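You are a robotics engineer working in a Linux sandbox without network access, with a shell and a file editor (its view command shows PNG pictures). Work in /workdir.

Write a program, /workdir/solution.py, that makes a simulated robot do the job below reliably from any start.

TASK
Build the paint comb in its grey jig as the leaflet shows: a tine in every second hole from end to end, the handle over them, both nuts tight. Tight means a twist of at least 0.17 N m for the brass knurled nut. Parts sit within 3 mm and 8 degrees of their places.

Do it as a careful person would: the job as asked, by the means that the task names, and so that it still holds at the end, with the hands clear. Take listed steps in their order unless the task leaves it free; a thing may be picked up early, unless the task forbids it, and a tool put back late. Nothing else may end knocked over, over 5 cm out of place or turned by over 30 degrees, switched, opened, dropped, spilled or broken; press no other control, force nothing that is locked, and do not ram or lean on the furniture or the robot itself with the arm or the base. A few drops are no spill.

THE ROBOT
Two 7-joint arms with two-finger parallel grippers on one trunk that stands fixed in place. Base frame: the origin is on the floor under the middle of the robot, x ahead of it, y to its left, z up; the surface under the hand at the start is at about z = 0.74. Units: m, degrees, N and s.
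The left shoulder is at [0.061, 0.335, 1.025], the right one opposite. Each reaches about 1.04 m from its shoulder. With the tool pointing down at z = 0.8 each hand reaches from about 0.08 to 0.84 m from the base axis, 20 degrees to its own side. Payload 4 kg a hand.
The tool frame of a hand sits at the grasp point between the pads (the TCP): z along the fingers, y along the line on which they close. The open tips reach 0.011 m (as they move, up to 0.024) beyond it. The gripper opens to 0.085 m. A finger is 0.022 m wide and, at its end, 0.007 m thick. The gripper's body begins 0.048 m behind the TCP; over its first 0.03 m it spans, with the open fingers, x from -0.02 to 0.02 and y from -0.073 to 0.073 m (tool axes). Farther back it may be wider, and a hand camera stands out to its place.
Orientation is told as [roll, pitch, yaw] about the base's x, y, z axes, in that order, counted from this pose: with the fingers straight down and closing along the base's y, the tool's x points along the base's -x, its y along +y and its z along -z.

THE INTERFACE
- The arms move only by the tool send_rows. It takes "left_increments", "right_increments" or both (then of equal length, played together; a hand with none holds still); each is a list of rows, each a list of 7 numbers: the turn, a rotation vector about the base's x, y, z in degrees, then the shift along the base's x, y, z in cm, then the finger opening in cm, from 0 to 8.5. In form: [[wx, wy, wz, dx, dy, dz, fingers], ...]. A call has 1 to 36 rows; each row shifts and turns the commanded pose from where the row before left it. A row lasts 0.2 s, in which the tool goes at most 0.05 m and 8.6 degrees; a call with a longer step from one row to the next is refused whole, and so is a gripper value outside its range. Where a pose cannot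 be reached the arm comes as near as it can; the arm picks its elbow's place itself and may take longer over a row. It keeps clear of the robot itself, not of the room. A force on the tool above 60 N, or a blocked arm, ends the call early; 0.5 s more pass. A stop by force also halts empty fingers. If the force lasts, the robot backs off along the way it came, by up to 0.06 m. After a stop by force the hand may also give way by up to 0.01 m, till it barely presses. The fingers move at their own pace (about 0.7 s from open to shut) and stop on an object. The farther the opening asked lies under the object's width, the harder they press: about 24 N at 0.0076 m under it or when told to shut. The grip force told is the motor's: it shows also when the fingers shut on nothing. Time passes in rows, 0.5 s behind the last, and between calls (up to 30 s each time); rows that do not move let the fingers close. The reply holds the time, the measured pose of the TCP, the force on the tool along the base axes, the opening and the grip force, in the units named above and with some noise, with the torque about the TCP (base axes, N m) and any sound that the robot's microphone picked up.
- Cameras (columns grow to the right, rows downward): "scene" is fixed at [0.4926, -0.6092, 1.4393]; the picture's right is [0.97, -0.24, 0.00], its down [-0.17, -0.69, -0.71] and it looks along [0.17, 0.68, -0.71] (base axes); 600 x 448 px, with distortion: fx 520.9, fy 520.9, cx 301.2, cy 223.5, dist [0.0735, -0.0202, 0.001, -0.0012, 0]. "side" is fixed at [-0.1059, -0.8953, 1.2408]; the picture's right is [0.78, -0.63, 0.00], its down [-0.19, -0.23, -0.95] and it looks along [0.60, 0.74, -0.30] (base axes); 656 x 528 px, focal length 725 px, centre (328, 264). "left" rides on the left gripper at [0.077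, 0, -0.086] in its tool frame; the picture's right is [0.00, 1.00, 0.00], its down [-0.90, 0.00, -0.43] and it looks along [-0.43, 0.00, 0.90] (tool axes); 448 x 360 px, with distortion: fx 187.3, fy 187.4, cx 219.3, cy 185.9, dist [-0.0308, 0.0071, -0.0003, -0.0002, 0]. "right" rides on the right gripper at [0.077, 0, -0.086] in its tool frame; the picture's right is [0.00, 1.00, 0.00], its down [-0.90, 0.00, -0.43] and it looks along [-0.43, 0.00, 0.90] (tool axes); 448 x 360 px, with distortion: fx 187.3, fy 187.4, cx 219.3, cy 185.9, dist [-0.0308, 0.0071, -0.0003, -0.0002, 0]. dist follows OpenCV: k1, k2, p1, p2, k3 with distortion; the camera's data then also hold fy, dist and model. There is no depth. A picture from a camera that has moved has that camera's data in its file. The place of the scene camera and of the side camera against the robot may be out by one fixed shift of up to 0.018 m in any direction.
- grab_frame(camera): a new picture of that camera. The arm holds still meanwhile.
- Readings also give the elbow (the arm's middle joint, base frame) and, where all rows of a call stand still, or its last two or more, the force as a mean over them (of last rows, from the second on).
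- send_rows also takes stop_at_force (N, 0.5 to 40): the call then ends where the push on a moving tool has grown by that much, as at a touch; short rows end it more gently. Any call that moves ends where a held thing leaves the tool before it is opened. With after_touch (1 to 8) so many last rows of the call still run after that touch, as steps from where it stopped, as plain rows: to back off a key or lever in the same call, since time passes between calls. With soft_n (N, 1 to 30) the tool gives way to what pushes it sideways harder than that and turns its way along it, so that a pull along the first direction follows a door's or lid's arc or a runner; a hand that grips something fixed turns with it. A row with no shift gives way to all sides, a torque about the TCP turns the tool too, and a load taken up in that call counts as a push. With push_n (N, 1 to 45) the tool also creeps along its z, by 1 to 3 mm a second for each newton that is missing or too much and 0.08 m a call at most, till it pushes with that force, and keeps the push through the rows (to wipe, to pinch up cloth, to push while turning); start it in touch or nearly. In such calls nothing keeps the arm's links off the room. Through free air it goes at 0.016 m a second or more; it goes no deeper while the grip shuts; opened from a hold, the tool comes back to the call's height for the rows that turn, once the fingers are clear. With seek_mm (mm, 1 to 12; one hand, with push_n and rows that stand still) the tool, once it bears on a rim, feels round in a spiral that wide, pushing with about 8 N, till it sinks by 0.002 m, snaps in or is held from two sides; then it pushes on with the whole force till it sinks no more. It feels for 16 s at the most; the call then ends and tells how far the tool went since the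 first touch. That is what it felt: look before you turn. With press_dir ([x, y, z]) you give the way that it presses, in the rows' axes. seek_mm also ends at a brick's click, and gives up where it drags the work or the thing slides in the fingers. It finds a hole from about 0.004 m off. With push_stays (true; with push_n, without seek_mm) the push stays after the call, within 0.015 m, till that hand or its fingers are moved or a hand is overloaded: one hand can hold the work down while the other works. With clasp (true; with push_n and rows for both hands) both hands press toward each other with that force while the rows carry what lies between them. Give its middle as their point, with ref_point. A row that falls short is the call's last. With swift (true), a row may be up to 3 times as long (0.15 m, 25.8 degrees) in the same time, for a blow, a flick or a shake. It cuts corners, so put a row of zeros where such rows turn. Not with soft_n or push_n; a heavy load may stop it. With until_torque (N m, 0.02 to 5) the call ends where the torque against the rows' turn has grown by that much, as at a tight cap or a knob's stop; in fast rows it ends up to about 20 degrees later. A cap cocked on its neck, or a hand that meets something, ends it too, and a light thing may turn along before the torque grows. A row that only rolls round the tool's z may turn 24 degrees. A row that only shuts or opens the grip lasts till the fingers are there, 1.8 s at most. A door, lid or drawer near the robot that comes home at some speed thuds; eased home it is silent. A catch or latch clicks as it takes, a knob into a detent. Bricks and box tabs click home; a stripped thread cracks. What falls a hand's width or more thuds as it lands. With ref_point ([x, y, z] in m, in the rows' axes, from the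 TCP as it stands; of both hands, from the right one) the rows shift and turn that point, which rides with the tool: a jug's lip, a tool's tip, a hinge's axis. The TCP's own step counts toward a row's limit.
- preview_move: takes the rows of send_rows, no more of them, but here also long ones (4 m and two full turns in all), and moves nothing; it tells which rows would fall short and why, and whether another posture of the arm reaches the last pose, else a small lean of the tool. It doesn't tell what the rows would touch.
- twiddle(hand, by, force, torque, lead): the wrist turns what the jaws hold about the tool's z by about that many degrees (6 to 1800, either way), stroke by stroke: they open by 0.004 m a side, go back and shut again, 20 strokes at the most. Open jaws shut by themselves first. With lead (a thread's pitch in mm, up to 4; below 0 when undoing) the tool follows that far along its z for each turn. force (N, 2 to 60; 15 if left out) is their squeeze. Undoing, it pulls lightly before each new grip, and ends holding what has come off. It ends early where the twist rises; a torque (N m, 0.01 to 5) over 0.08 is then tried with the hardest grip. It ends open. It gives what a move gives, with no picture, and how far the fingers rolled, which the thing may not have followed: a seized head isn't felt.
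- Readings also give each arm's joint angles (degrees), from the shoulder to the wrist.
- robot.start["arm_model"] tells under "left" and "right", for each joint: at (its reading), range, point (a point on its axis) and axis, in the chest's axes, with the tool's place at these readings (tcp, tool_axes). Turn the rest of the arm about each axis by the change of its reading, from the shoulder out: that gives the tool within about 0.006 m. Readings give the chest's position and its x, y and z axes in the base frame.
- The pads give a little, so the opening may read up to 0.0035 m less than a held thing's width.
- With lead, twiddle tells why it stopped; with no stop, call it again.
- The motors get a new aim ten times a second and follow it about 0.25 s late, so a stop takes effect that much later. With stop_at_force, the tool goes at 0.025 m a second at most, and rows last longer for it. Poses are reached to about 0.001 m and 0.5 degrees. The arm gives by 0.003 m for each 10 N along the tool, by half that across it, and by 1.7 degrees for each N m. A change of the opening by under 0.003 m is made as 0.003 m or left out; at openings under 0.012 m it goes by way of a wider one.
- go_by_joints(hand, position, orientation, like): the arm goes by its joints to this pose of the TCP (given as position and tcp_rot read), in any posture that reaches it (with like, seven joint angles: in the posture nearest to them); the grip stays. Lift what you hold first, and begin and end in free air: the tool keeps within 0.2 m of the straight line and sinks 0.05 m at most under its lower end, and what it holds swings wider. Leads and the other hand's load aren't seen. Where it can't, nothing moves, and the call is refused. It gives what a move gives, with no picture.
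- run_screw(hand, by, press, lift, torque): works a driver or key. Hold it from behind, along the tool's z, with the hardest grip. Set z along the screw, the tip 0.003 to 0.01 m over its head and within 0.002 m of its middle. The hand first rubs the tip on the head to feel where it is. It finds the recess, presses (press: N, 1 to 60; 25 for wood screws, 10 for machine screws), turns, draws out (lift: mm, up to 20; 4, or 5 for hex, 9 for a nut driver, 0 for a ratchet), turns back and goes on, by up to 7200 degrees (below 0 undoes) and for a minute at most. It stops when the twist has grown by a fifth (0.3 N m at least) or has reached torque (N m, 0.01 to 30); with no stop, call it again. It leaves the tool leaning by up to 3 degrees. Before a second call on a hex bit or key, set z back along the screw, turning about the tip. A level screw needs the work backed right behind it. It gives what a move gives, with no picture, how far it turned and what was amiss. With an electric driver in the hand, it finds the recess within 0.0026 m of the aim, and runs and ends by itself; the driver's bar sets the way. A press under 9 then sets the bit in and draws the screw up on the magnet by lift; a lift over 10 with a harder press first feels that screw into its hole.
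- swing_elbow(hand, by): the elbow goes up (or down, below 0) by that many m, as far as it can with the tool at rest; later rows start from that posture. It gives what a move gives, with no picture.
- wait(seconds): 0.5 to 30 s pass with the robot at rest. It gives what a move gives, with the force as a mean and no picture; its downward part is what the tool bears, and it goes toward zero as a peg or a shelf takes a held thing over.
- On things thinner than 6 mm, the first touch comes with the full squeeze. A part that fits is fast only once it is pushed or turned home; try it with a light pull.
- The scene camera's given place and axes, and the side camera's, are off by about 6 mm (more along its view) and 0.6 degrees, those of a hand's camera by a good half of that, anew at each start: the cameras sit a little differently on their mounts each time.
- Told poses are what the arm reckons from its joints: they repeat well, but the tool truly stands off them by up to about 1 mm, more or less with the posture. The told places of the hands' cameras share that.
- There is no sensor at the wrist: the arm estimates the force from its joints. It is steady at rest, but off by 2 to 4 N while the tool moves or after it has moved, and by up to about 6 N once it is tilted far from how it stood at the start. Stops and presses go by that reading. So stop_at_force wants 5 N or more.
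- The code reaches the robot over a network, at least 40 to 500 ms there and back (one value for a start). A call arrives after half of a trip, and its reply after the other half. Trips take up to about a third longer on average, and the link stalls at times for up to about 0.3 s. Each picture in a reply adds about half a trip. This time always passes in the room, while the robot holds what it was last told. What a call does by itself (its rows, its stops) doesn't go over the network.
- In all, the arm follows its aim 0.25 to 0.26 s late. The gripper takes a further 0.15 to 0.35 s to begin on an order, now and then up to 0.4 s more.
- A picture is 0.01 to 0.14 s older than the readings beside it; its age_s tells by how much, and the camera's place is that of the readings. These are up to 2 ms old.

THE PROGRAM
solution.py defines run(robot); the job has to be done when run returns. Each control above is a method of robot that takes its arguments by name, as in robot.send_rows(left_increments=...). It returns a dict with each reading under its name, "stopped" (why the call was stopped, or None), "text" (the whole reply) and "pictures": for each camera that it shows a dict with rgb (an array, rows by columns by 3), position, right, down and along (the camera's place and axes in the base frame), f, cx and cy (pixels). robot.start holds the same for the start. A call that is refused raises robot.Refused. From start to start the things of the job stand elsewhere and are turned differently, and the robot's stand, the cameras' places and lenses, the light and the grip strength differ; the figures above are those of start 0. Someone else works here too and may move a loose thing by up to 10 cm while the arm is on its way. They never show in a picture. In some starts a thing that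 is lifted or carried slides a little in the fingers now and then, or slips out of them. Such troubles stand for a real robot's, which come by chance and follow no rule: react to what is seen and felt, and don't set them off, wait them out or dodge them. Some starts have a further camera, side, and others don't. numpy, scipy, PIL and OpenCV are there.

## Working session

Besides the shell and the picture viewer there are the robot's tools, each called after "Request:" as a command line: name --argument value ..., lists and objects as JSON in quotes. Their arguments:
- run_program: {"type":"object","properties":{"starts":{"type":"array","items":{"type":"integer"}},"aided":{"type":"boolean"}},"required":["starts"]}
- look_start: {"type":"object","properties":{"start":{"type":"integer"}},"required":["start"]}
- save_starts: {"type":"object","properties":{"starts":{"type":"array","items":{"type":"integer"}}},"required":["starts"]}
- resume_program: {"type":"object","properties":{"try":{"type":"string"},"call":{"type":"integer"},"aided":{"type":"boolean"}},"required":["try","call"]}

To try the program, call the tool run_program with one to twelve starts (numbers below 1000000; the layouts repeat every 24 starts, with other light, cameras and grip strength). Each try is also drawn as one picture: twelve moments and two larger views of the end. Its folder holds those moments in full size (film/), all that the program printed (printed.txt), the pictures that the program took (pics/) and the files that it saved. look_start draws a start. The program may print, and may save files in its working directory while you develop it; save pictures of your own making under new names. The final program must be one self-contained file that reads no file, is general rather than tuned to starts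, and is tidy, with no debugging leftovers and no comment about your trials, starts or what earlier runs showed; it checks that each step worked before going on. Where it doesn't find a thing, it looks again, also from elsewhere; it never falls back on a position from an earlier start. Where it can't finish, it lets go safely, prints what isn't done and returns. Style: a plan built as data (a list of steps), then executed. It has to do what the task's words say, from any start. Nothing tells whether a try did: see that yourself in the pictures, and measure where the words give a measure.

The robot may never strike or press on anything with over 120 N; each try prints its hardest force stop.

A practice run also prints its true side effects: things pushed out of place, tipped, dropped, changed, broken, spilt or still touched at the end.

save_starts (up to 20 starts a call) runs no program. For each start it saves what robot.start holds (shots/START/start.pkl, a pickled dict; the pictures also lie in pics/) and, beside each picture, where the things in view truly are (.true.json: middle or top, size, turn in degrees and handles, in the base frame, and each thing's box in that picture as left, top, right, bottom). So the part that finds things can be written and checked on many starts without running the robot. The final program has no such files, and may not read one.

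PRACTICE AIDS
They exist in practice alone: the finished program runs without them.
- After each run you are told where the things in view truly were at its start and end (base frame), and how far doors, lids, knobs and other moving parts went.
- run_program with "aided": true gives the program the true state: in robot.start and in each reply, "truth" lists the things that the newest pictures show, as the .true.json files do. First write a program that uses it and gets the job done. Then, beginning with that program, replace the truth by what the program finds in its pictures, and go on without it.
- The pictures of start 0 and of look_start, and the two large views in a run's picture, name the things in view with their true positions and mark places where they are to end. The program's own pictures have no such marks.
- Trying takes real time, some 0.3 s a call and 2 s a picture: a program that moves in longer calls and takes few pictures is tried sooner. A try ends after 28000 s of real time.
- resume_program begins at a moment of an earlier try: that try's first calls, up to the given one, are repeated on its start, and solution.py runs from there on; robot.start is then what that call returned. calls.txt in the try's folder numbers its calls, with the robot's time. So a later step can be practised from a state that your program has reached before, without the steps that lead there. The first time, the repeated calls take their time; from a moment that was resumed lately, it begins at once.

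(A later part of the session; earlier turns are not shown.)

```bash
cd /workdir; cat src/c_hand.py src/d_plan.py
```

```text
# ------------------------------------------------------------------ moving

class Setback(Exception):
    """Something went wrong that another attempt may put right."""


class Slip(Setback):
    def __init__(self, model, pose):
        super().__init__(f"the {model.name} slipped out of the fingers")
        self.model, self.pose = model, pose


class Hand:
    """One arm. Its aim is the commanded x, y, z, yaw, lean and roll, with the yaw not wrapped."""

    REACH = 0.718             # from the shoulder to the wrist
    WRIST = 0.3095            # from the wrist to the TCP
    GRID = np.array([0.001, 0.001, 0.001, 0.5, 0.5, 0.5])

    def __init__(self, robot, side):
        self.robot, self.side, self.reading = robot, side, robot.start
        self.outwards = 1 if side == "left" else -1
        self.shoulder = np.array([0.061, 0.335 * self.outwards, 1.025])
        roll_axis = robot.start["arm_model"][side]["axis"][-1][2]
        self.winding = -np.sign(roll_axis * self.read("joint angles")[-1])
        self.opening = 0.085
        self.mount = np.eye(4)
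        self.load = self.held = None          # the model in the fingers, and its pose in the hand's frame
        self.width = 0.0                      # at which the fingers last stopped
        self.asked = []                       # steep poses, and whether the arm can take them up
        self.aim = np.zeros(6)
        self.resync()

    def read(self, name):
        return self.reading[f"{self.side}_{name}"]

    @property
    def pose(self):
        roll, pitch, yaw = self.read("tcp_rot")
        return frame(self.read("position"), yaw, -pitch, roll)

    @property
    def aimed(self):
        return frame(self.aim[:3], *self.aim[3:])

    def look(self):
        picture = self.robot.grab_frame(camera=self.side)["pictures"][self.side]
        return View(picture, self.pose, self.read("grip_width"), self.mount)

    def examine(self):
        """Measures whether the load has slid in the fingers. Returns the view, with the load left out."""
        view = self.look()
        if self.load:
            before = self.pose @ self.held
            freedom = leeway(0, 0.5, 4) if self.load.is_round else leeway(5, 0.7, 3, 0, 4, 0.7)
            pose, score = recheck(view, self.load, before, freedom)
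            trace("held", self.load.name, brief(inverse(before) @ pose), round(score, 2), "abs", brief(inverse(self.pose) @ pose)) #DBG
            view.items.append((self.load, pose, "%.2f" % score)) #DBG
            if score > 0.35 and (pose[2, 3] < before[2, 3] - 0.002 or not self.load.is_round):
                self.held = inverse(self.pose) @ pose
            view.hide(self.load.placed(self.pose @ self.held))
        return view

    # What the arm can do

    def free_yaw(self, position):
        """The yaw at which the wrist has as much room to roll one way as the other."""
        return bearing(position[:2] - self.shoulder[:2]) + 180 * self.winding

    def twist(self, pose):
        return wrap(bearing(pose[:2, 0]) - self.free_yaw(pose[:3, 3]) + 10 * self.winding) - 10 * self.winding

    def shortfall(self, pose):
        """The level shift that would bring a pose within reach."""
        arm = pose[:3, 3] + self.WRIST * pose[:3, 2] - self.shoulder
        level = hypot(*arm[:2])
        excess = max(level - max(self.REACH ** 2 - arm[2] ** 2, 0) ** 0.5, 0)
        return arm * (1, 1, 0) * -excess / level

    def reaches(self, pose):
        return not self.shortfall(pose).any() and abs(self.twist(pose)) < 152

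    def nearest(self, pose):
        return shift(*self.shortfall(pose)) @ pose

    def manages(self, pose):
        """Asks the robot whether the arm can go from here to a pose, unless it has asked about one much like it."""
        for other, answer in self.asked:
            if apart(pose, other) < 0.03 and turn_between(pose, other) < (3 if answer else 12):
                return answer
        way = [self.nearest(frame(point[:3], *point[3:])) for point in np.linspace(self.aim, self.aim_for(pose), 17)]
        rows = [self.row(before, after) for before, after in zip(way, way[1:])]
        text = self.robot.preview_move(**{f"{self.side}_increments": rows})["text"]
        trace("preview", self.side, brief(pose), text[:230]) #DBG
        self.asked.append((pose, "fall short" not in text))
        return self.asked[-1][1]

    # Rows and calls

    def resync(self, slack=0.0):
        """Takes over those parts of the measured pose that are off by more than slack steps of the grid.

        Returns the largest of these errors.
        """
        error = np.r_[self.pose[:3, 3], angles(self.pose)] - self.aim
        error[3] = wrap(error[3])
        steps = np.round(error / self.GRID) * (abs(error / self.GRID) > slack)
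        self.aim = self.aim + steps * self.GRID
        return abs(steps).max()

    def aim_for(self, pose):
        aim = np.r_[pose[:3, 3], self.free_yaw(pose[:3, 3]) + self.twist(pose), angles(pose)[1:]]
        return np.round(aim / self.GRID) * self.GRID

    def row(self, before, after, share=1.0):
        turn = Rotation.from_matrix(after[:3, :3] @ before[:3, :3].T).as_rotvec(degrees=True)
        return (share * np.r_[turn, 100 * (after - before)[:3, 3]]).tolist() + [100 * float(self.opening)]

    def rows_to(self, pose, pace=0.04, keep_in_reach=False):
        goal = self.aim_for(pose)
        change = goal - self.aim
        distance = np.linalg.norm(change[:3])
        only_rolls = distance < 0.003 and not goal[4:].any() and not self.aim[4:].any()
        most_turn = 20 if only_rolls else 8.4
        count = int(np.ceil(max(distance / pace, np.linalg.norm(change[3:]) / most_turn) - 1e-6))
        way = [frame(point[:3], *point[3:]) for point in np.linspace(self.aim, goal, count + 1)]
        if keep_in_reach:
            way[1:-1] = [self.nearest(point) for point in way[1:-1]]
        rows = []
        for before, after in zip(way, way[1:]):
            parts = 1 + int(max(turn_between(before, after) / (most_turn + 0.1),
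                                np.linalg.norm((after - before)[:3, 3]) / 0.049))
            rows += [self.row(before, after, 1 / parts)] * parts
        self.aim = goal
        return rows

    def still(self, count=1):
        return [[0.0] * 6 + [100 * float(self.opening)]] * count

    def send(self, rows, **options):
        """Plays rows. Returns whether they were stopped."""
        for first in range(0, len(rows), 36):
            self.reading = self.robot.send_rows(**{f"{self.side}_increments": rows[first:first + 36]}, **options)
            trace_call(self, len(rows[first:first + 36]), options) #DBG
            stopped = self.reading["stopped"]
            if stopped:
                self.resync()
            if self.load and (self.read("grip_width") < (self.width + self.opening) / 2 or "left the" in (stopped or "")):
                model, self.load = self.load, None
                raise Slip(model, self.pose @ self.held)
            if stopped:
                return True
        return False

    def run(self, rows):
        if self.send(rows):
            raise Setback(f"the {self.side} arm was stopped: {self.reading['stopped']}")

    # Motions

    def move(self, pose, pace=0.04):
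        """A straight move through free air that comes to rest on the pose."""
        for _ in range(3):
            self.run(self.rows_to(pose, pace) + self.still(2))
            error = self.resync(np.array([0.75, 0.75, 1.5, 1.5, 1.3, 1.3]))
            if not error:
                return
        if error > 3:
            raise Setback(f"the {self.side} arm fell short")

    def hang(self, pose):
        """How far the gripper and its load reach under the TCP."""
        solids = self.load.placed(pose @ self.held) if self.load else []
        return pose[2, 3] - min([underside(pose, self.opening)] + [lowest([solid]) for solid in solids])

    def travel(self, pose, opening=None, over=0.90):
        """Goes to a pose, or as near as it reaches, with the gripper and its load passing over a height."""
        way = [self.aimed, pose, pose]
        if apart(self.aimed, pose) > 0.02 or turn_between(self.aimed, pose) > 20:
            cruise = over + max(self.hang(self.aimed), self.hang(pose))
            way[:2] = [raised(end, max(cruise - end[2, 3], 0)) for end in way[:2]]
        rows = []
        for point in way:
            rows += self.rows_to(self.nearest(point), keep_in_reach=True)
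            self.opening = opening or self.opening
        self.run(rows + self.still(2))
        self.resync(2.0)

    def feel(self, pose, pace=0.002, force=6):
        """Moves down to a pose unless something is in the way. Returns the height left."""
        for _ in range(4):
            before = self.pose[2, 3]
            stopped = self.send(self.rows_to(pose, pace), stop_at_force=force)
            if not stopped or before - self.pose[2, 3] < 0.001:
                break
        return self.pose[2, 3] - pose[2, 3]

    def rise(self, height, pace=0.015):
        self.run(self.rows_to(raised(self.aimed, height), pace))

    def back_off(self, distance):
        self.run(self.rows_to(self.nearest(self.aimed @ shift(z=distance)), 0.015))

    def shut_on(self, grip):
        """Shuts the fingers. Returns whether they stopped at the grip's width."""
        self.opening = max(grip.width - 0.010, 0.0)
        self.run(self.still())
        self.width = self.read("grip_width")
        return -0.003 < self.width - grip.width < 0.005

    def release(self, play=0.008):
        self.load = None
        self.opening = min(self.width + play, 0.085)
        self.run(self.still())

    def lookouts(self):
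        """Poses from which the camera overlooks the table."""
        for x, y in ((0.59, 0.36), (0.56, 0.10), (0.56, 0.62), (0.42, 0.25)) if self.side == "left" else \
                ((0.58, -0.15), (0.54, 0.08), (0.58, -0.36), (0.42, -0.10)):
            position = np.array([x, y, 1.05])
            yield frame(position, self.free_yaw(position) - 155 * self.winding)

    def circle(self, around, stations):
        """Views of a place. A station is the wrist's twist, how far the TCP is ahead, its height and its lean."""
        if self.twist(self.aimed) * self.winding > 0:
            stations = stations[::-1]
        views = []
        for twist, ahead, height, lean in stations:
            place = frame((*around[:2, 3], height), self.free_yaw(around[:3, 3]) + twist * self.winding)
            self.travel(place @ frame((ahead, 0, 0), lean=lean), 0.085, 0.87)
            views.append(self.look())
        return views

    def park(self):
        position = np.array([0.41, 0.48 * self.outwards, 1.02])
        if np.linalg.norm(self.aim[:3] - position) > 0.01:
            self.travel(frame(position, self.free_yaw(position) + np.clip(self.twist(self.pose), -120, 120)))


# ------------------------------------------------------------------ choosing grips

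PLAY = 0.014                  # how much wider than a thing the fingers come down on it
STEEPEST = 70                 # tilt of a hand


def probes(step_x, step_y, count):
    """Offsets on a grid, the nearest first; those along x count as nearer."""
    grid = sorted(product(range(-5, 6), range(-3, 4)), key=lambda k: k[0] ** 2 + 3 * k[1] ** 2)
    return [shift(i * step_x, j * step_y) for i, j in grid[:count]]


@dataclass(frozen=True)
class Fitting:
    """How a part goes into its seat."""
    entry: float              # how far it is lowered past the rim
    fall: float               # how far it falls from there when it is let go
    slack: float              # by how much the lowering may stop short
    spots: list               # where it is tried, counted from the seat


FITTINGS = {BAR: Fitting(POCKET_DEPTH, 0, 0.0035, probes(0.002, 0.0013, 15)),
            TINE: Fitting(SHAFT - 0.012, 0.012, 0.024, probes(0.0014, 0.0013, 33)),
            HANDLE: Fitting(STUD_HEIGHT, 0, 0.005, probes(0.002, 0.0013, 15)),
            NUT: Fitting(STUD_HEIGHT - PLATE_HEIGHT - THREAD_LENGTH, 0, 0.003, probes(0.004, 0.003, 5))}


@dataclass
class Hold:
    """A way to take a thing."""
    cost: float
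    hand: Hand
    grip: Grip
    opening: float
    pose: np.ndarray          # of the hand


def steepness(pose):
    return tilt(pose) / 2 + (tilt(pose) / 15) ** 2


def holds(hand, model, thing):
    """The ways to take a thing as it lies. A round one may be taken askew; it then turns in the fingers."""
    for grip in model.grips:
        if model.is_round:
            lines = [frame(yaw=bearing(thing[:2, 2]) + turn)[:3, 1] for turn in range(0, 360, 15)]
        else:
            lines = [sign * thing[:3, grip.axis] for sign in (1, -1)]
        for line in lines:
            skew = abs(line @ thing[:3, 2]) * model.is_round
            if skew < 0.8 and abs(line[2]) < 0.75:
                base = frame(apply(thing, grip.centre), bearing(line) - 90, 0, degrees(asin(line[2])))
                cost = grip.cost + (30 + 100 * skew) * (skew > 0.1)
                for lean in range(-65, 66, 5):
                    pose = base @ grasp(grip, lean)
                    yield Hold(cost + steepness(pose) + max(lean, 0) / 2, hand, grip,
                               round(grip.width + PLAY + 0.03 * skew, 3), pose)


def in_hand(model, thing, hand_pose):
    """A thing's pose in a hand's frame; a round thing is counted as spun till its y is along the hand's."""
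    held = inverse(hand_pose) @ thing
    return held @ frame(yaw=bearing(held[1, :2]) - 90) if model.is_round else held


def stance(hand, pose, opening, rise, points):
    """The cost of having a hand at a pose, and rising from there, among these points of things."""
    if tilt(pose) > STEEPEST or not (hand.reaches(pose) and hand.reaches(raised(pose, rise))):
        return np.inf
    room = 1000 * clearance(pose, opening, points)
    return (hand.twist(pose) / 50) ** 2 + 0.25 * (10 - room) ** 2 if room > 1 else np.inf


def seatings(model, seat, held):
    """The poses, with their costs, in which a thing that is held so can be let go in its seat."""
    if abs(held[1, 2]) > 0.1:
        return []
    poses = [raised(seat, FITTINGS[model].fall) @ frame(yaw=turn) for turn in range(0, 360, 15 if model.is_round else 180)]
    return [(steepness(pose @ inverse(held)), pose) for pose in poses if tilt(pose @ inverse(held)) < 52]


def restings(model, held, opening, work, points):
    """The poses, with their costs, in which a thing that is held so can be let go on the table near the robot.

    A tine is laid across the robot's front. Other things are stood upright, or tipped so that they fall upright.
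    """
    if model is TINE:
        attitudes = [(0, frame(lean=sign * LYING_TILT)) for sign in (1, -1)]
    else:
        attitudes = [(abs(tip), frame(lean=tip) if model is NUT else frame(roll=tip))
                     for tip in (*range(-40, 41, 5), -125, 125)]
    choices = []
    for cost, attitude in attitudes + [(200, shift(*-held[:3, 3]) @ held)]:
        hand_pose = attitude @ inverse(held)
        bottom = lowest(model.placed(attitude))
        drop = max(bottom - underside(hand_pose, opening), 0)
        if tilt(hand_pose) < STEEPEST:
            middle = apply(attitude, filling(model).mean(0))
            choices.append((cost + 3000 * drop + steepness(hand_pose) / 2, shift(*-middle[:2], drop - bottom) @ attitude))
    plan, goals = cKDTree(points[:, :2]), []
    for (cost, pose), yaw in product(sorted(choices, key=lambda choice: choice[0])[:2],
                                     range(90, 450, 180 if model is TINE else 45)):
        pose = frame(yaw=yaw) @ pose
        footprint = apply(pose, filling(model))[:, :2]
        for aside in (0, -0.07, 0.07, -0.14, 0.14):
            spot = np.array([max(0.40, NEAR_EDGE - footprint[:, 0].min()), work[1, 3] + aside])
            room = 1000 * plan.query(footprint + spot, distance_upper_bound=0.06)[0].min()
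            if room > 10:
                goals.append((cost + 50 * abs(aside) + 0.01 * max(60 - room, 0) ** 2, shift(*spot, TABLE) @ pose))
    return goals
```

```bash
cd /workdir; sed -n 1,300p src/e_job.py
```

```text
# ------------------------------------------------------------------ the job

JIG_SEAT = shift(z=-POCKET_FLOOR)
TIGHT = 0.21                  # N m
CALIBRATING = ((-125, 0, 0.90, 20), (-45, 0.07, 0.93, -20), (35, 0, 0.89, 0), (110, 0.05, 0.94, 0))
SURVEYING = tuple((twist, -0.075, 0.89, 0) for twist in (-135, -45, 45, 135))


def aligned(pose, like):
    """The same lie of a thing that looks alike from both ends, with the heading nearer to another pose's."""
    return pose if pose[:3, 0] @ like[:3, 0] >= 0 else pose @ frame(yaw=180)


def agrees(one, other, distance, turn):
    return apart(one, other) < distance and turn_between(one, other) < turn


def in_seat(model, pose, seat):
    off = inverse(seat) @ aligned(pose, seat)
    ends = np.zeros((1, 3)) if model.is_round else np.outer(STUD_PLACES, (1, 0, 0))
    return abs(apply(off, ends) - ends).max() < 0.0035 and tilt(off) < 10


class Job:
    """Knows where the things are. The work is the bar's seat in the jig; all other seats are counted from it."""

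    def __init__(self, robot):
        self.robot = robot
        self.hands = {side: Hand(robot, side) for side in ("left", "right")}
        self.hand = None          # the hand that is out over the table
        self.work = None
        self.fitted = []          # models and their seats
        self.loose = {model: [] for model in (BAR, HANDLE, RACK, TINE, NUT)}
        self.lost = {}            # for a model, a place that wants a close look
        self.failed = []          # poses of a hand at which a grip came to nothing

    def use(self, hand):
        """Takes the other hand out of the way."""
        if hand is not self.hand:
            next(other for other in self.hands.values() if other is not hand).park()
            self.hand = hand
        return hand

    def things(self, but=()):
        things = [(model, pose) for model, poses in self.loose.items() for pose in poses
                  if not any(pose is other for other in but)]
        if self.work is not None:
            things += [(model, self.work @ seat) for model, seat in [(JIG, JIG_SEAT)] + self.fitted]
        return things

    def points(self, but=()):
        return np.vstack([apply(pose, filling(model)) for model, pose in self.things(but)] + [np.zeros(3)])

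    def skyline(self):
        """A height at which a load passes over everything."""
        return self.points()[:, 2].max() + 0.015

    def forget(self, model, thing):
        self.loose[model] = [pose for pose in self.loose[model] if pose is not thing]

    def recover(self, trouble):
        for hand in self.hands.values():
            hand.resync()
        if isinstance(trouble, Slip):
            self.lost[trouble.model] = trouble.pose

    # Finding the loose things

    def calibrate(self, hand, model, things):
        """Finds how a camera sits on its hand, from four views of these things. Returns the views, if they agree."""
        middle = frame(np.mean([pose[:3, 3] for pose in things], axis=0))
        views = hand.circle(middle, CALIBRATING)
        things, sightings = find(views[0], model, middle, 0.2) or things, []
        marks = [(0, 0, model.plan[2])] if model.is_round else np.linspace(model.holes[0], model.holes[-1], 3)
        for view, (number, thing) in product(views, enumerate(things)):
            pose, score = refit(view, model, thing, 1.4 * model.freedom)
            view.items.append((model, pose, "%.2f" % score)) #DBG
            if score > 0.45:
                sightings.append((view, number, view.project(apply(pose, marks))))
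        if len({view for view, _, _ in sightings}) < len(views):
            trace("sightings", len(sightings)) #DBG
            return None
        mount, things, miss = adjust_mount(things, leeway(20, 20, 10, 0, 2, 5), marks, sightings)
        level = min(model.levels, key=lambda level: abs(level - things[0][2, 3]))
        if all(abs(thing[2, 3] - level) < 0.004 and tilt(thing) < 1 for thing in things):
            things = [frame((*thing[:2, 3], level), angles(thing)[0]) for thing in things]
            mount, _, miss = adjust_mount(things, leeway(20, 20, 0.5, 0, 0.2, 5), marks, sightings)
        trace("mount", hand.side, brief(mount), round(miss, 2), len(sightings), model.name, brief(things[0])) #DBG
        if miss > 0.7:
            return None
        hand.mount = mount
        for view in views:
            view.remount(mount)
        return views

    def take_stock(self, views, model, place):
        """Brings what is known of one kind of thing round a place up to date. Returns whether none is missing."""
        before, wanted = self.loose[model], model.count - sum(other is model for other, _ in self.fitted)
        others = cKDTree(self.points(before))
        fits = [(pose, score) for pose, score in locate(views, model, place, 0.22, self.things(before))
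                if lowest(model.placed(pose)) < BOARD + 0.008 or others.query(apply(pose, filling(model)))[0].min() < 0.01]
        outer = [pose for pose in before if apart(pose, place) > 0.12]
        unmoved = [pose for pose in outer if any(apart(pose, other) < 0.01 for other, _ in fits)]
        fits = [(pose, score) for pose, score in fits if all(apart(pose, other) > 0.01 for other in unmoved)]
        unseen = [pose for pose in outer if not any(pose is other for other in unmoved)]
        self.loose[model] = (unmoved + distinct(model, fits) + unseen)[:wanted]
        complete = len(self.loose[model]) == wanted
        vague = [pose for pose, score in fits if score > (model.least_score if complete else 0.25)
                 and apart(pose, place) > 0.07 and (score < 0.7 or tilt(pose) > 5)]
        if vague:
            self.lost[model] = min(vague, key=lambda pose: apart(pose, place))
        racked = [pose[:3, 3] for pose in self.loose[TINE] if abs(pose[2, 3] - TINE.levels[0]) < 0.004]
        if len(racked) == TINE.count:
            self.loose[RACK] = [frame((*np.mean(racked, 0)[:2], BOARD), bearing(longest_direction(racked)))]
        trace("stock", model.name, [brief(pose) for pose in self.loose[model]], "vague" * len(vague)) #DBG
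        return complete

    def search(self, model):
        """Looks from four sides where a thing was lost, and then at other places till none is missing."""
        start = self.lost.get(model, self.work)
        places = sorted((frame((x, y, TABLE)) for x in (0.45, 0.69) for y in (-0.27, 0, 0.27, 0.54)),
                        key=lambda place: -apart(place, start))
        for _ in range(10):
            if model not in self.lost and not places:
                break
            place = self.lost.pop(model) if model in self.lost else places.pop()
            hand = min(self.hands.values(), key=lambda hand: apart(place, frame(hand.shoulder)) - 0.08 * (hand is self.hand))
            views = self.use(hand).circle(place, SURVEYING)
            if self.take_stock(views, model, place) and model not in self.lost:
                break
        if not self.loose[model]:
            raise Setback(f"no {model.name} was found")

    # Finding the work

    def long_parts(self):
        """The jig and the topmost long part in it, with their seats."""
        return [(JIG, JIG_SEAT)] + [part for part in self.fitted if not part[0].is_round][-1:]

    def fit_work(self, view, guess, freedom, coming=()):
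        """Fits the work as a whole and then by its top. Returns its pose, a score and whether the top was seen well."""
        solids = [solid for model, seat in (*self.fitted, *coming) for solid in model.placed(guess @ seat)]
        sights = []
        for model, seat in self.long_parts():
            top = model.placed(guess @ seat)[0][:, 2].max()
            above = [solid for solid in solids if not (model is HANDLE and np.ptp(solid, axis=0).max() > 0.05)]
            sights.append((view.without(above, top + 0.002), model.moved(seat)))
        pose, score = fit(sights, guess, freedom)
        finer, agreement = fit(sights[-1:], pose, leeway(1, 1, 0, 0, 0, 0.5))
        view.items += [(model, finer @ seat, "%.2f/%.2f" % (score, agreement)) for model, seat in self.long_parts()] #DBG
        if score > 0.35: trace("work", brief(finer), round(score, 2), round(agreement, 2), brief(inverse(guess) @ finer)) #DBG
        return (finer, score, True) if agreement > 0.5 else (pose, score, False)

    def spot_work(self, view, around, radius, coming):
        """Looks for the work within a radius of a pose. Returns whether it was seen."""
        guesses = [] if self.work is None else [self.work]
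        for model, seat in self.long_parts():
            for pose in candidates(view, model, TABLE + POCKET_FLOOR + seat[2, 3], around[:2, 3], radius):
                outwards = frame(yaw=bearing(pose[:3, 3] - self.hands["left"].shoulder))
                guess = aligned(pose, outwards if self.work is None else self.work) @ inverse(seat)
                guesses.append(self.fit_work(view, guess, JIG.freedom, coming)[0])
        pose, score, _ = max((self.fit_work(view, guess, JIG.freedom, coming) for guess in guesses),
                             key=lambda entry: entry[1], default=(None, 0, False))
        if score > JIG.least_score:
            self.work = pose
        return score > JIG.least_score

    def scan_for_work(self, coming):
        """Looks from above, and then from one place after another, till the work is seen."""
        hand = self.hand
        ways = [(hand, pose) for pose in hand.lookouts()]
        ways.insert(0, (hand, frame((hand.aim[0] - 0.05, hand.aim[1], 1.0), angles(ways[0][1])[0])))
        if not hand.load:
            ways += [(other, pose) for other in self.hands.values() if other is not hand for pose in other.lookouts()]
        for hand, pose in ways:
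            self.use(hand).travel(pose, None if hand.load else 0.085)
            if self.spot_work(hand.examine(), hand.pose, 0.4, coming):
                return
        raise Setback("the jig was not found")

    def across_work(self, hand):
        """A pose from which the camera sees the work from end to end, also past a long load."""
        poses = [frame((*self.work[:2, 3], 0.95), angles(self.work)[0] + turn) @ shift(0.05) for turn in (-90, 90)]
        return min((pose for pose in poses if abs(hand.twist(pose)) < 150),
                   key=lambda pose: abs(hand.twist(pose) - hand.twist(hand.pose))
                   + 3000 * np.linalg.norm(hand.shortfall(pose)))

    def find_work(self, coming=()):
        """Finds the work afresh, till a view across it shows it where it was last seen."""
        hand = self.hand
        for _ in range(4):
            before = self.work
            if before is not None:
                self.use(hand).travel(self.across_work(hand))
                if self.spot_work(hand.examine(), before, 0.13, coming):
                    if agrees(self.work, before, 0.03, 15):
                        return
                    continue
            self.scan_for_work(coming)
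        raise Setback("the jig was not seen to stand still")

    def visit_work(self, hand, viewpoint, coming=()):
        """Brings the hand to a viewpoint, which depends on the work, and measures the work from there."""
        for _ in range(3):
            self.use(hand).travel(viewpoint(), over=self.skyline() if hand.load else 0.87)
            view = hand.examine()
            pose, score, exact = self.fit_work(view, self.work, leeway(3, 3, 0, 0, 0, 1), coming)
            if score > 0.4 and agrees(pose, self.work, 0.006 if exact else 0.009, 2.5):
                if exact and self.fitted:   # from so near, the bare jig shows only one of its ends
                    self.work = pose
                return view
            self.find_work(coming)
        raise Setback("the jig is not where it was seen")

    # Planning

    def manages(self, hand, pose):
        _, lean, roll = angles(pose)
        return -37 < lean < 15 and abs(roll) < 15 or self.use(hand).manages(pose)

    def ending(self, hand, model, held, width, seat, points, limit=np.inf):
        """The cost and the pose of the best way to let go of a load in a seat or, with no seat, on the table."""
        opening = round(width + PLAY, 3)
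        goals = restings(model, held, opening, self.work, points) if seat is None else seatings(model, self.work @ seat, held)
        rise = 0.03 if seat is None else FITTINGS[model].entry + 0.01
        goals = [(cost + stance(hand, pose @ inverse(held), opening, rise, points), pose) for cost, pose in goals if cost < limit]
        return next(((cost, pose) for cost, pose in sorted(goals, key=lambda goal: goal[0])
                     if cost < limit and self.manages(hand, pose @ inverse(held))), (np.inf, None))

    def plan(self, model, thing, seat):
        """The best hold on a thing with which it can be brought to a seat or, with no seat, to the table."""
        options = [hold for hand in self.hands.values() for hold in holds(hand, model, thing)]
        for hold in options:
            hold.cost += 4 * (hold.hand is not self.hand) + 30 * sum(agrees(hold.pose, pose, 0.03, 30) for pose in self.failed)
        here, there, floor = self.points(), self.points([thing]), lowest(model.placed(thing))
        best, least, limit, endings = None, np.inf, np.inf, {}
        for hold in sorted(options, key=lambda hold: hold.cost):
            if hold.cost > limit:
                break
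            held = in_hand(model, thing, hold.pose)
            key = hold.hand, tuple(held.round(3).ravel())
            if endings.get(key) == np.inf or underside(hold.pose, hold.opening) < floor + 0.001:
                continue
            cost = hold.cost + stance(hold.hand, hold.pose, hold.opening, FITTINGS[model].entry + 0.02, here)
            if cost < limit:
                if key not in endings:
                    endings[key] = self.ending(hold.hand, model, held, hold.grip.width, seat, there, least - hold.cost)[0]
                if cost + endings[key] < least and self.manages(hold.hand, hold.pose):
                    best, least = hold, cost + endings[key]
                    limit = min(limit, cost + 10 if seat is None else least)
        trace("plan", model.name, brief(thing), "relay" * (seat is None), round(least, 1), best and (best.hand.side, brief(best.pose), best.grip.centre)) #DBG
        return best

    # Handling

    def pick(self, model, thing, hold, trusted):
        """Comes down on a thing, grips and lifts it. One that is not trusted to lie there must be seen first."""
        def sighted(reach, turn):
            view = hand.look().without(others, above=apply(thing, model.middle)[2] + 0.015)
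            freedom = leeway(reach, reach, 0) if model.is_round else leeway(reach, reach, reach / 4, 0, 0, turn)
            seen, score = recheck(view, model, pose @ held, freedom)
            trace("sighted", model.name, brief(seen), round(score, 2), "off", brief(inverse(pose) @ seen @ inverse(held))) #DBG
            view.items.append((model, seen, "%.2f" % score)) #DBG
            return seen @ inverse(held) if score > 0.45 and agrees(seen, pose @ held, 0.002 * reach, 3 * turn) else None

        hand, pose, held = self.use(hold.hand), hold.pose, in_hand(model, thing, hold.pose)
        self.forget(model, thing)
        self.lost[model] = thing
        others = [solid for other, place in self.things() for solid in other.placed(place)]
        hand.travel(pose @ shift(z=max(0.045, 0.87 - pose[2, 3])), hold.opening)
        seen = sighted(4, 1.5)
        if seen is None and not trusted:
            raise Setback(f"the {model.name} is not where it was seen")
        pose = pose if seen is None else seen
        hand.move(hand.nearest(pose @ shift(z=0.035)))
        hand.feel(pose, 0.004)
        seen = sighted(2, 0.7)
        pose = pose if seen is None else seen
        off = abs((inverse(hand.pose) @ pose)[:3, 3])
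        there = np.all(off < (0.007, 0.004, 0.004))
        if there and np.any(off[:2] > (0.0015, 0.001)):
            hand.move(pose)
        if not (there and hand.shut_on(hold.grip)):
            self.failed.append(pose)
            hand.opening = hold.opening
            hand.run(hand.still())
            hand.back_off(0.05)
            raise Setback(f"the fingers did not shut on the {model.name}")
        del self.lost[model]
        off = inverse(hand.pose) @ pose
        hand.load, hand.held = model, frame(off[:3, 3] * (1, 0, 1), lean=angles(off)[1]) @ held
        self.lift(hand)

    def lift(self, hand):
        """Takes the load up; one that lies under the bar is first drawn out from there."""
        load = apply(inverse(self.work) @ hand.pose @ hand.held, filling(hand.load))
        if self.fitted and load[:, 2].max() < 0.005 and np.all(abs(load[:, :2]) < (0.11, 0.02), axis=1).any():
            side = np.sign((inverse(self.work) @ hand.pose @ shift(z=0.05))[1, 3])
            hand.rise(0.008)
            hand.feel(hand.nearest(shift(*(0.075 * side * self.work[:3, 1])) @ hand.aimed), 0.005, force=10)
```

```bash
cd /workdir; sed -n 301,560p src/e_job.py; cat dev/droplab.py; cat dev/dbg.py
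```

```text
        upright = tilt(hand.pose @ hand.held) < 20 and hand.load is TINE
        hand.rise(SHAFT + 0.008 if upright else 0.035, 0.012)

    def put_down(self, hand):
        """Lays the load on a free part of the table in front of the robot."""
        model = hand.load
        rest = self.ending(hand, model, hand.held, hand.width, None, self.points())[1]
        if rest is None:
            rest = hand.pose @ hand.held
            rest = raised(rest, TABLE - lowest(model.placed(rest)))
        else:
            hand.travel(raised(rest @ inverse(hand.held), 0.025), over=self.skyline())
        trace("rest", brief(rest), brief(rest @ inverse(hand.held))) #DBG
        hand.feel(raised(rest @ inverse(hand.held), -0.001), 0.003)
        self.lost[model] = hand.pose @ hand.held @ shift(*model.middle)
        hand.rise(0.001)
        hand.release()
        hand.back_off(0.05)

    def insert(self, hand, seat):
        """Lowers the load into its seat, trying one spot after another, and lets go of it there."""
        def goal(spot=np.eye(4)):
            return self.work @ ending @ spot @ inverse(hand.held)

        def viewpoint():
            nonlocal ending
            pose = self.ending(hand, model, hand.held, hand.width, seat, self.points())[1]
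            if pose is None:
                self.put_down(hand)
                raise Setback(f"the {model.name} has to be gripped anew")
            ending = inverse(self.work) @ pose
            if model.is_round:
                return raised(goal(), fitting.entry + 0.014)
            return min((raised(goal(shift(y=aside)), fitting.entry + 0.03) for aside in (-0.04, 0.04)),
                       key=lambda pose: apart(pose, frame(hand.shoulder)))

        model, fitting, ending = hand.load, FITTINGS[hand.load], None
        for attempt, spot in enumerate(fitting.spots):
            if attempt % (11 if model is TINE else 3) == 0:
                self.visit_work(hand, viewpoint)
                if not model.is_round:
                    hand.move(raised(goal(spot), fitting.entry + 0.008))
                    hand.examine()
            hand.move(raised(goal(spot), fitting.entry + (0.007 if attempt == 0 else 0.004)))
            trace("aim", model.name, attempt, "off", brief(inverse(self.work @ ending) @ hand.pose @ hand.held)) #DBG
            left = self.sink(hand, goal(spot), fitting)
            trace("sunk", model.name, round(left * 1000, 1)) #DBG
            if left < -0.0035:
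                break
            if left < fitting.slack:
                hand.resync()
                hand.rise(0.001)
                hand.release()
                hand.rise(0.03)
                return
            if model is TINE and abs(left - fitting.entry) < 0.008:
                hand.held = inverse(hand.pose) @ raised(hand.pose @ hand.held, fitting.entry - left)
            hand.rise(max(fitting.entry - left, 0) + 0.004, 0.005)
        hand.rise(fitting.entry + 0.01, 0.005)
        self.put_down(hand)
        self.find_work()
        raise Setback(f"the {model.name} did not go into its seat")

    @staticmethod
    def sink(hand, goal, fitting):
        """Lowers the load as far as it goes. Returns the height by which the hand stays above its goal."""
        def left():
            return hand.pose[2, 3] - goal[2, 3]

        if hand.load is not NUT and hand.feel(raised(goal, fitting.entry - 0.005), 0.0015) > 0.002:
            return left()
        if fitting.entry > 0.02:
            hand.feel(goal if fitting.fall else raised(goal, 0.004), 0.004, force=8)
        if not fitting.fall:
            hand.feel(raised(goal, -0.006), force=8)
        if hand.load is NUT and fitting.slack < left() < fitting.entry + 0.006:
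            hand.send(hand.still(4), push_n=8, seek_mm=4, press_dir=[0, 0, -1])
            hand.resync()
        return left()

    def sits(self, hand, model, seat):
        """Whether pictures show a part in its seat."""
        def viewpoint():
            if model.is_round:
                return frame((*(self.work @ seat)[:2, 3], 0.90), *hand.aim[3:5])
            return self.across_work(hand)

        views = [self.visit_work(hand, viewpoint, [(model, seat)])]
        goal, freedom = self.work @ seat, leeway(3, 3, 0)
        if model is not TINE:
            views += hand.circle(goal, SURVEYING[1::2])
            freedom = leeway(3, 3, 4) if model.is_round else leeway(4, 3, 4, 0, 1.5, 1)
        pose, score = fit([(view.without(BAR.placed(self.work)[1:] if model is HANDLE else []), model) for view in views],
                          goal, freedom)
        trace("sits", model.name, brief(inverse(goal) @ pose), round(score, 2)) #DBG
        for view in views: view.items.append((model, pose, "%.2f" % score)) #DBG
        return score > 0.45 and in_seat(model, pose, goal)

    # The steps

    def look_over(self, side, models):
        """Checks a camera on the first of these kinds of thing that serves, and notes where they all are."""
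        hand = self.use(self.hands[side])
        for lookout in hand.lookouts():
            hand.travel(lookout, 0.085)
            view = hand.look()
            for gauge in models:
                things = find(view, gauge, lookout, 0.3)
                views = things and self.calibrate(hand, gauge, things)
                if views:
                    for model in models:
                        self.take_stock(views, model, frame(np.mean([pose[:3, 3] for pose in things], axis=0)))
                    return
        raise Setback("nothing was seen to stand still")

    def fit_part(self, model, seat):
        if not self.hand.load:
            trusted = model in self.lost or not self.loose[model]
            if trusted:
                self.search(model)
            thing = min(self.loose[model], key=lambda pose: apart(pose, self.work @ seat))
            if in_seat(model, thing, self.work @ seat):
                self.forget(model, thing)
                self.fitted.append((model, seat))
                return
            hold = self.plan(model, thing, seat) or self.plan(model, thing, None)
            if hold is None:
                self.lost[model] = thing
                raise Setback(f"no hand can get at the {model.name}")
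            self.pick(model, thing, hold, trusted)
        self.insert(self.hand, seat)
        self.lost[model] = self.work @ seat
        if not self.sits(self.hand, model, seat):
            raise Setback(f"the {model.name} is not seen in its seat")
        del self.lost[model]
        self.fitted.append((model, seat))

    def tighten(self, seat):
        """Runs a nut down its stud, stroke by stroke, till it stands a twist."""
        def on_nut(yaw):
            return frame(axis + grip.centre, yaw) @ grasp(grip, lean)

        def arc(first, last, drop):
            count = int(np.ceil(abs(last - first) / (8 if lean else 20)))
            return sum((hand.rows_to(raised(on_nut(first + (last - first) * k / count), -drop * k / count))
                        for k in range(1, count + 1)), [])

        def viewpoint():
            nonlocal axis, middle
            axis = (self.work @ seat)[:3, 3]
            middle = hand.free_yaw(axis)
            return raised(on_nut(middle + sweep / 2), 0.05)

        def give_up(why):
            hand.release()
            hand.rise(0.05)
            self.fitted.pop()
            self.lost[NUT] = self.work @ seat
            raise Setback(why)

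        if self.fitted[-1][0] is not NUT or apart(self.fitted[-1][1], seat) > 0.01:
            self.fit_part(NUT, raised(seat, THREAD_LENGTH))
        grip, axis, middle = NUT.grips[0], (self.work @ seat)[:3, 3], 0
        for (lean, sweep), hand in product(((0, 280), (-8, 120), (-12, 120), (-16, 120), (-20, 120), (-25, 100), (-30, 80)),
                                           sorted(self.hands.values(), key=lambda hand: hand is not self.hand)):
            if all(hand.reaches(on_nut(hand.free_yaw(axis) + k * sweep / 2)) for k in (-1, 0, 1)):
                break
        else:
            raise Setback("the nut is out of reach")
        trace("screw", hand.side, lean, sweep) #DBG
        hand.width = grip.width
        hand.opening = grip.width + PLAY
        self.visit_work(hand, viewpoint)
        viewpoint()
        if hand.feel(on_nut(middle + sweep / 2), 0.004) > 0.003:
            hand.rise(0.05)
            raise Setback("the fingers did not come down round the nut")
        needed, turned = 360 * THREAD_LENGTH / THREAD_PITCH, 0
        while turned < needed + 1500:
            height = THREAD_LENGTH * max(1 - turned / needed, 0)
            seen, score = refit(hand.look(), NUT, frame(axis + (0, 0, height)), leeway(3, 3, 0))
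            trace("nut", turned, brief(inverse(frame(axis)) @ seen), round(score, 2)) #DBG
            if score > 0.4:
                axis = axis + 0.6 * np.r_[seen[:2, 3] - axis[:2], 0]
            hand.move(on_nut(middle + sweep / 2))
            if not hand.shut_on(grip):
                hand.width = grip.width
                give_up("the nut is not on its stud")
            rows = arc(middle + sweep / 2, middle - sweep / 2, 0.001)
            turned += sweep
            hand.opening = grip.width + 0.009
            checking = turned > needed + 100
            hand.run(rows + hand.still() + arc(middle - sweep / 2, middle + (15 if checking else sweep / 2), 0))
            if checking:
                hand.reading = self.robot.twiddle(hand=hand.side, by=30, force=30, torque=TIGHT, lead=1)
                trace_call(hand, 0, {}) #DBG
                hand.resync()
                if "twist" in (hand.reading["stopped"] or ""):
                    break
                hand.run(hand.rows_to(on_nut(hand.aim[3])) + arc(hand.aim[3], middle + sweep / 2, 0))
        else:
            hand.rise(0.05)
            raise Setback("the nut does not get tight")
        hand.rise(0.03)
        if not self.sits(hand, NUT, seat):
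            raise Setback("the nut is tight, but not down on the handle")
        self.fitted[-1] = NUT, seat

    def withdraw(self):
        for hand in self.hands.values():
            if hand.load:
                self.put_down(hand)
            hand.park()


def nut_seat(place, height=0.0):
    return shift(place, 0, BAR_HEIGHT + PLATE_HEIGHT + height)


PLAN = [
    ("look over the tines and nuts", Job.look_over, "right", (TINE, NUT)),
    ("look over the bar and handle", Job.look_over, "left", (BAR, HANDLE)),
    ("find the jig", Job.find_work),
    ("lay the bar in the jig", Job.fit_part, BAR, shift()),
    *[(f"put a tine into hole {hole}", Job.fit_part, TINE, shift(*BAR.holes[hole - 1])) for hole in (1, 3, 5, 7, 9)],
    ("set the handle over the tines", Job.fit_part, HANDLE, shift(z=BAR_HEIGHT)),
    ("set the first nut on its stud", Job.fit_part, NUT, nut_seat(STUD_PLACES[0], THREAD_LENGTH)),
    ("tighten the first nut", Job.tighten, nut_seat(STUD_PLACES[0])),
    ("set the second nut on its stud", Job.fit_part, NUT, nut_seat(STUD_PLACES[1], THREAD_LENGTH)),
    ("tighten the second nut", Job.tighten, nut_seat(STUD_PLACES[1])),
]
ATTEMPTS = 12


def perform(job, name, action, *arguments):
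    """Does one step, with further attempts after a setback. Returns whether it is done."""
    for _ in range(ATTEMPTS):
        try:
            action(job, *arguments)
            return True
        except (Setback, job.robot.Refused) as trouble:
            print(f"{name}: {trouble}")
            trace("SETBACK", name, trouble) #DBG
            job.recover(trouble)
    return False


def run(robot):
    job = Job(robot)
    for number, step in enumerate(PLAN):
        if not checkpoint(job, number, step[0]): continue #DBG
        if not perform(job, *step):
            print("Not done:", "; ".join(name for name, *_ in PLAN[number:]))
            break
    else:
        print("The comb is built.")
    perform(job, "take the hands away", Job.withdraw)

# ---- drop lab: the fingers open at a random moment of a carry
LAB=dict(mean={'bar':14,'tine':7,'handle':14,'nut':7},most=2,skip_tighten=True)
_L=dict(rng=None,left=None,n={},load=None)
_send=Hand.send
def send(self,rows,**o):
    if self.load and not o.get('push_n') and _L['n'].get(_S['step'],0)<LAB['most']:
        if _L['left'] is None: _L['left']=_L['rng'].exponential(LAB['mean'][self.load.name])
        dur=.2*len(rows)+.5
        if _L['left']<.2*len(rows) and len(rows)>1:
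            n=max(int(_L['left']/.2)-1,0); rows=[list(r) for r in rows[:n+3]]
            for r in rows[n:]: r[6]=100*(self.width+.015)
            _L['left']=None; _L['n'][_S['step']]=_L['n'].get(_S['step'],0)+1
            model,self.load=self.load,None; self.opening=self.width+.015
            _send(self,rows[-36:] if len(rows)<=36 else rows,**o); self.resync()
            trace('DROP',model.name,'row',n,brief(self.pose@self.held))
            raise Slip(model,self.pose@self.held)
        _L['left']=max(_L['left']-dur,0)
    return _send(self,rows,**o)
Hand.send=send
_plan=Job.plan
def plan(self,model,thing,seat):
    if seat is not None:
        T=[t for t in _S.get('truth') or [] if t['name'].endswith(model.name)]
        mid=apply(thing,(0,0,{'tine':-.0185,'nut':.0055,'bar':.0235,'handle':.0222}[model.name]))
        if T:
            t=min(T,key=lambda t:np.linalg.norm(t['centre']-mid))
            trace('TRUE',model.name,'err',np.round((mid-t['centre'])*1e3),'tilt',t['tilt'],round(tilt(thing)),'w',brief(inverse(self.work)@thing@shift(*model.middle)))
    return _plan(self,model,thing,seat)
Job.plan=plan
_run2=run
def run(robot):
    _L['rng']=np.random.default_rng(int(robot.start['pictures']['scene']['rgb'].astype(int).sum())%99991)
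    if LAB['skip_tighten']: PLAN[:]=[s for s in PLAN if s[1] is not Job.tighten]
    _run2(robot)


# ---- development wrapper
import pickle, base64, traceback, time as _time
_DBG=open('debug.txt','w'); _LOG=[]; _CK={}; _S={'t':0,'calls':0,'step':''}
_MODELS={m.name:m for m in globals().values() if isinstance(m,Model)}
def brief(T): return '(%.1f %.1f %.1f|%.1f %.1f %.1f)'%(*(T[:3,3]*1e3),*angles(T))
def trace(*a): print('%6.1f #%d'%(_S['t'],_S['calls']),*[str(x).replace("'",'').replace('np.float64','') for x in a],file=_DBG,flush=True)
def trace_call(h,n,o):
    r=h.reading; extra=[l[:150] for l in r['text'].split('\n') if not l.startswith(('left','right','chest','t:'))]
    now=np.r_[h.pose[:3,3],angles(h.pose)]; e=now-h.aim; e[3]=wrap(e[3]); e[:3]*=1e3
    trace('  ',h.side[0],n,brief(h.pose),'e[%s]'%' '.join('%.1f'%x for x in e),'F',r.get(h.side+'_mean force',h.read('ft_force')),'Tz',h.read('torque')[2],'w',h.read('grip_width'),h.read('grasp_force'),'j7',h.read('joint angles')[6],o.get('stop_at_force',''),extra or '')
def remember_view(picture,hand_pose,opening,mount):
    p=dict(picture); p['rgb']=cv2.imencode('.png',np.ascontiguousarray(p['rgb']))[1]
    items=[]; _LOG.append(dict(t=_S['t'],call=_S['calls'],step=_S['step'],picture=p,hand_pose=hand_pose,opening=opening,mount=mount,items=items,truth=_S.get('truth')))
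    trace('   view',len(_LOG)-1); return items
class _Pk(pickle.Pickler):
    def persistent_id(s,o): return ('m',o.name) if isinstance(o,Model) else None
class _Un(pickle.Unpickler):
    def persistent_load(s,p): return _MODELS[p[1]]
def _state(job):
    import io; f=io.BytesIO()
    _Pk(f).dump(dict(job={k:v for k,v in vars(job).items() if k not in('robot','hands','hand')},hand=job.hand and job.hand.side,hands={s:{k:v for k,v in vars(h).items() if k not in('robot','reading')}|{'reading':{k:v for k,v in h.reading.items() if k not in('pictures','truth')}} for s,h in job.hands.items()}))
    return f.getvalue()
def checkpoint(job,number,name):
    if RESUME and number<RESUME[0]: return False
    if number>=STOP_AT: return False
    if RESUME and number==RESUME[0]:
        import io; st=_Un(io.BytesIO(base64.b64decode(RESUME[2]))).load(); vars(job).update(st['job']); job.hand=job.hands.get(st['hand']); _S['calls']=RESUME[1]
        for s,h in job.hands.items(): vars(h).update(st['hands'][s])
    _S['step']=name; _CK[number]=(number,_S['calls'],base64.b64encode(_state(job)).decode()); trace('STEP',number,name)
    return True
class _Robot:
    def __init__(s,r): s._r=r; s.start=r.start; s.Refused=r.Refused
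    def __getattr__(s,k):
        def call(**kw):
            _S['calls']+=1; r=getattr(s._r,k)(**kw); _S['t']=r.get('t',_S['t']); _S['truth']=r.get('truth',_S.get('truth')); return r
        return call
_run=run
def run(robot):
    try: _run(_Robot(robot))
    except Exception: trace(traceback.format_exc()); raise
    finally:
        for e in _LOG: e['items']=[(m.name,*r) for m,*r in e['items']]
        pickle.dump(_LOG,open('log.pkl','wb')); pickle.dump(_CK,open('ckpt.pkl','wb'))
_LAYOUTS={0: [0.628, 0.05, 0.578, 0.228], 1: [0.678, 0.15, 0.661, 0.422], 2: [0.678, 0.15, 0.68, 0.403], 3: [0.624, 0.044, 0.611, 0.322], 4: [0.728, 0.1, 0.736, 0.282], 5: [0.668, 0.065, 0.632, 0.348], 6: [0.629, 0.077, 0.612, 0.292], 7: [0.728, 0.1, 0.73, 0.299], 8: [0.684, 0.16, 0.671, 0.466], 9: [0.678, 0.25, 0.65, 0.486], 10: [0.677, 0.07, 0.615, 0.375], 11: [0.678, 0.1, 0.678, 0.377], 12: [0.628, 0.1, 0.578, 0.334], 13: [0.628, 0.05, 0.567, 0.324], 14: [0.678, 0.15, 0.679, 0.423], 15: [0.678, 0.15, 0.675, 0.554], 16: [0.628, 0.15, 0.568, 0.411], 17: [0.628, 0.25, 0.563, 0.54], 18: [0.678, 0.05, 0.625, 0.311], 19: [0.628, 0.2, 0.594, 0.397], 20: [0.678, 0.2, 0.685, 0.404], 21: [0.628, 0.15, 0.647, 0.327], 22: [0.674, 0.17, 0.676, 0.446], 23: [0.728, 0.15, 0.684, 0.381]}
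def layout_id(robot):
    T=robot.start['truth']; T=T['things'] if isinstance(T,dict) else T
    j=[t for t in T if 'jig' in t['name']][0]['centre'][:2]+[t for t in T if 'drilled' in t['name']][0]['centre'][:2]
    return min(_LAYOUTS,key=lambda s:np.abs(np.array(_LAYOUTS[s])-j).sum())
def show_truth(job,*names):
    T=job.robot.grab_frame(camera='scene').get('truth') or []
    trace('TRUTH',[(t['name'].split()[-1],t['centre'],t['yaw'],t['tilt']) for t in T if t['name'].split()[-1] in names and 'board' not in t['name']])
```

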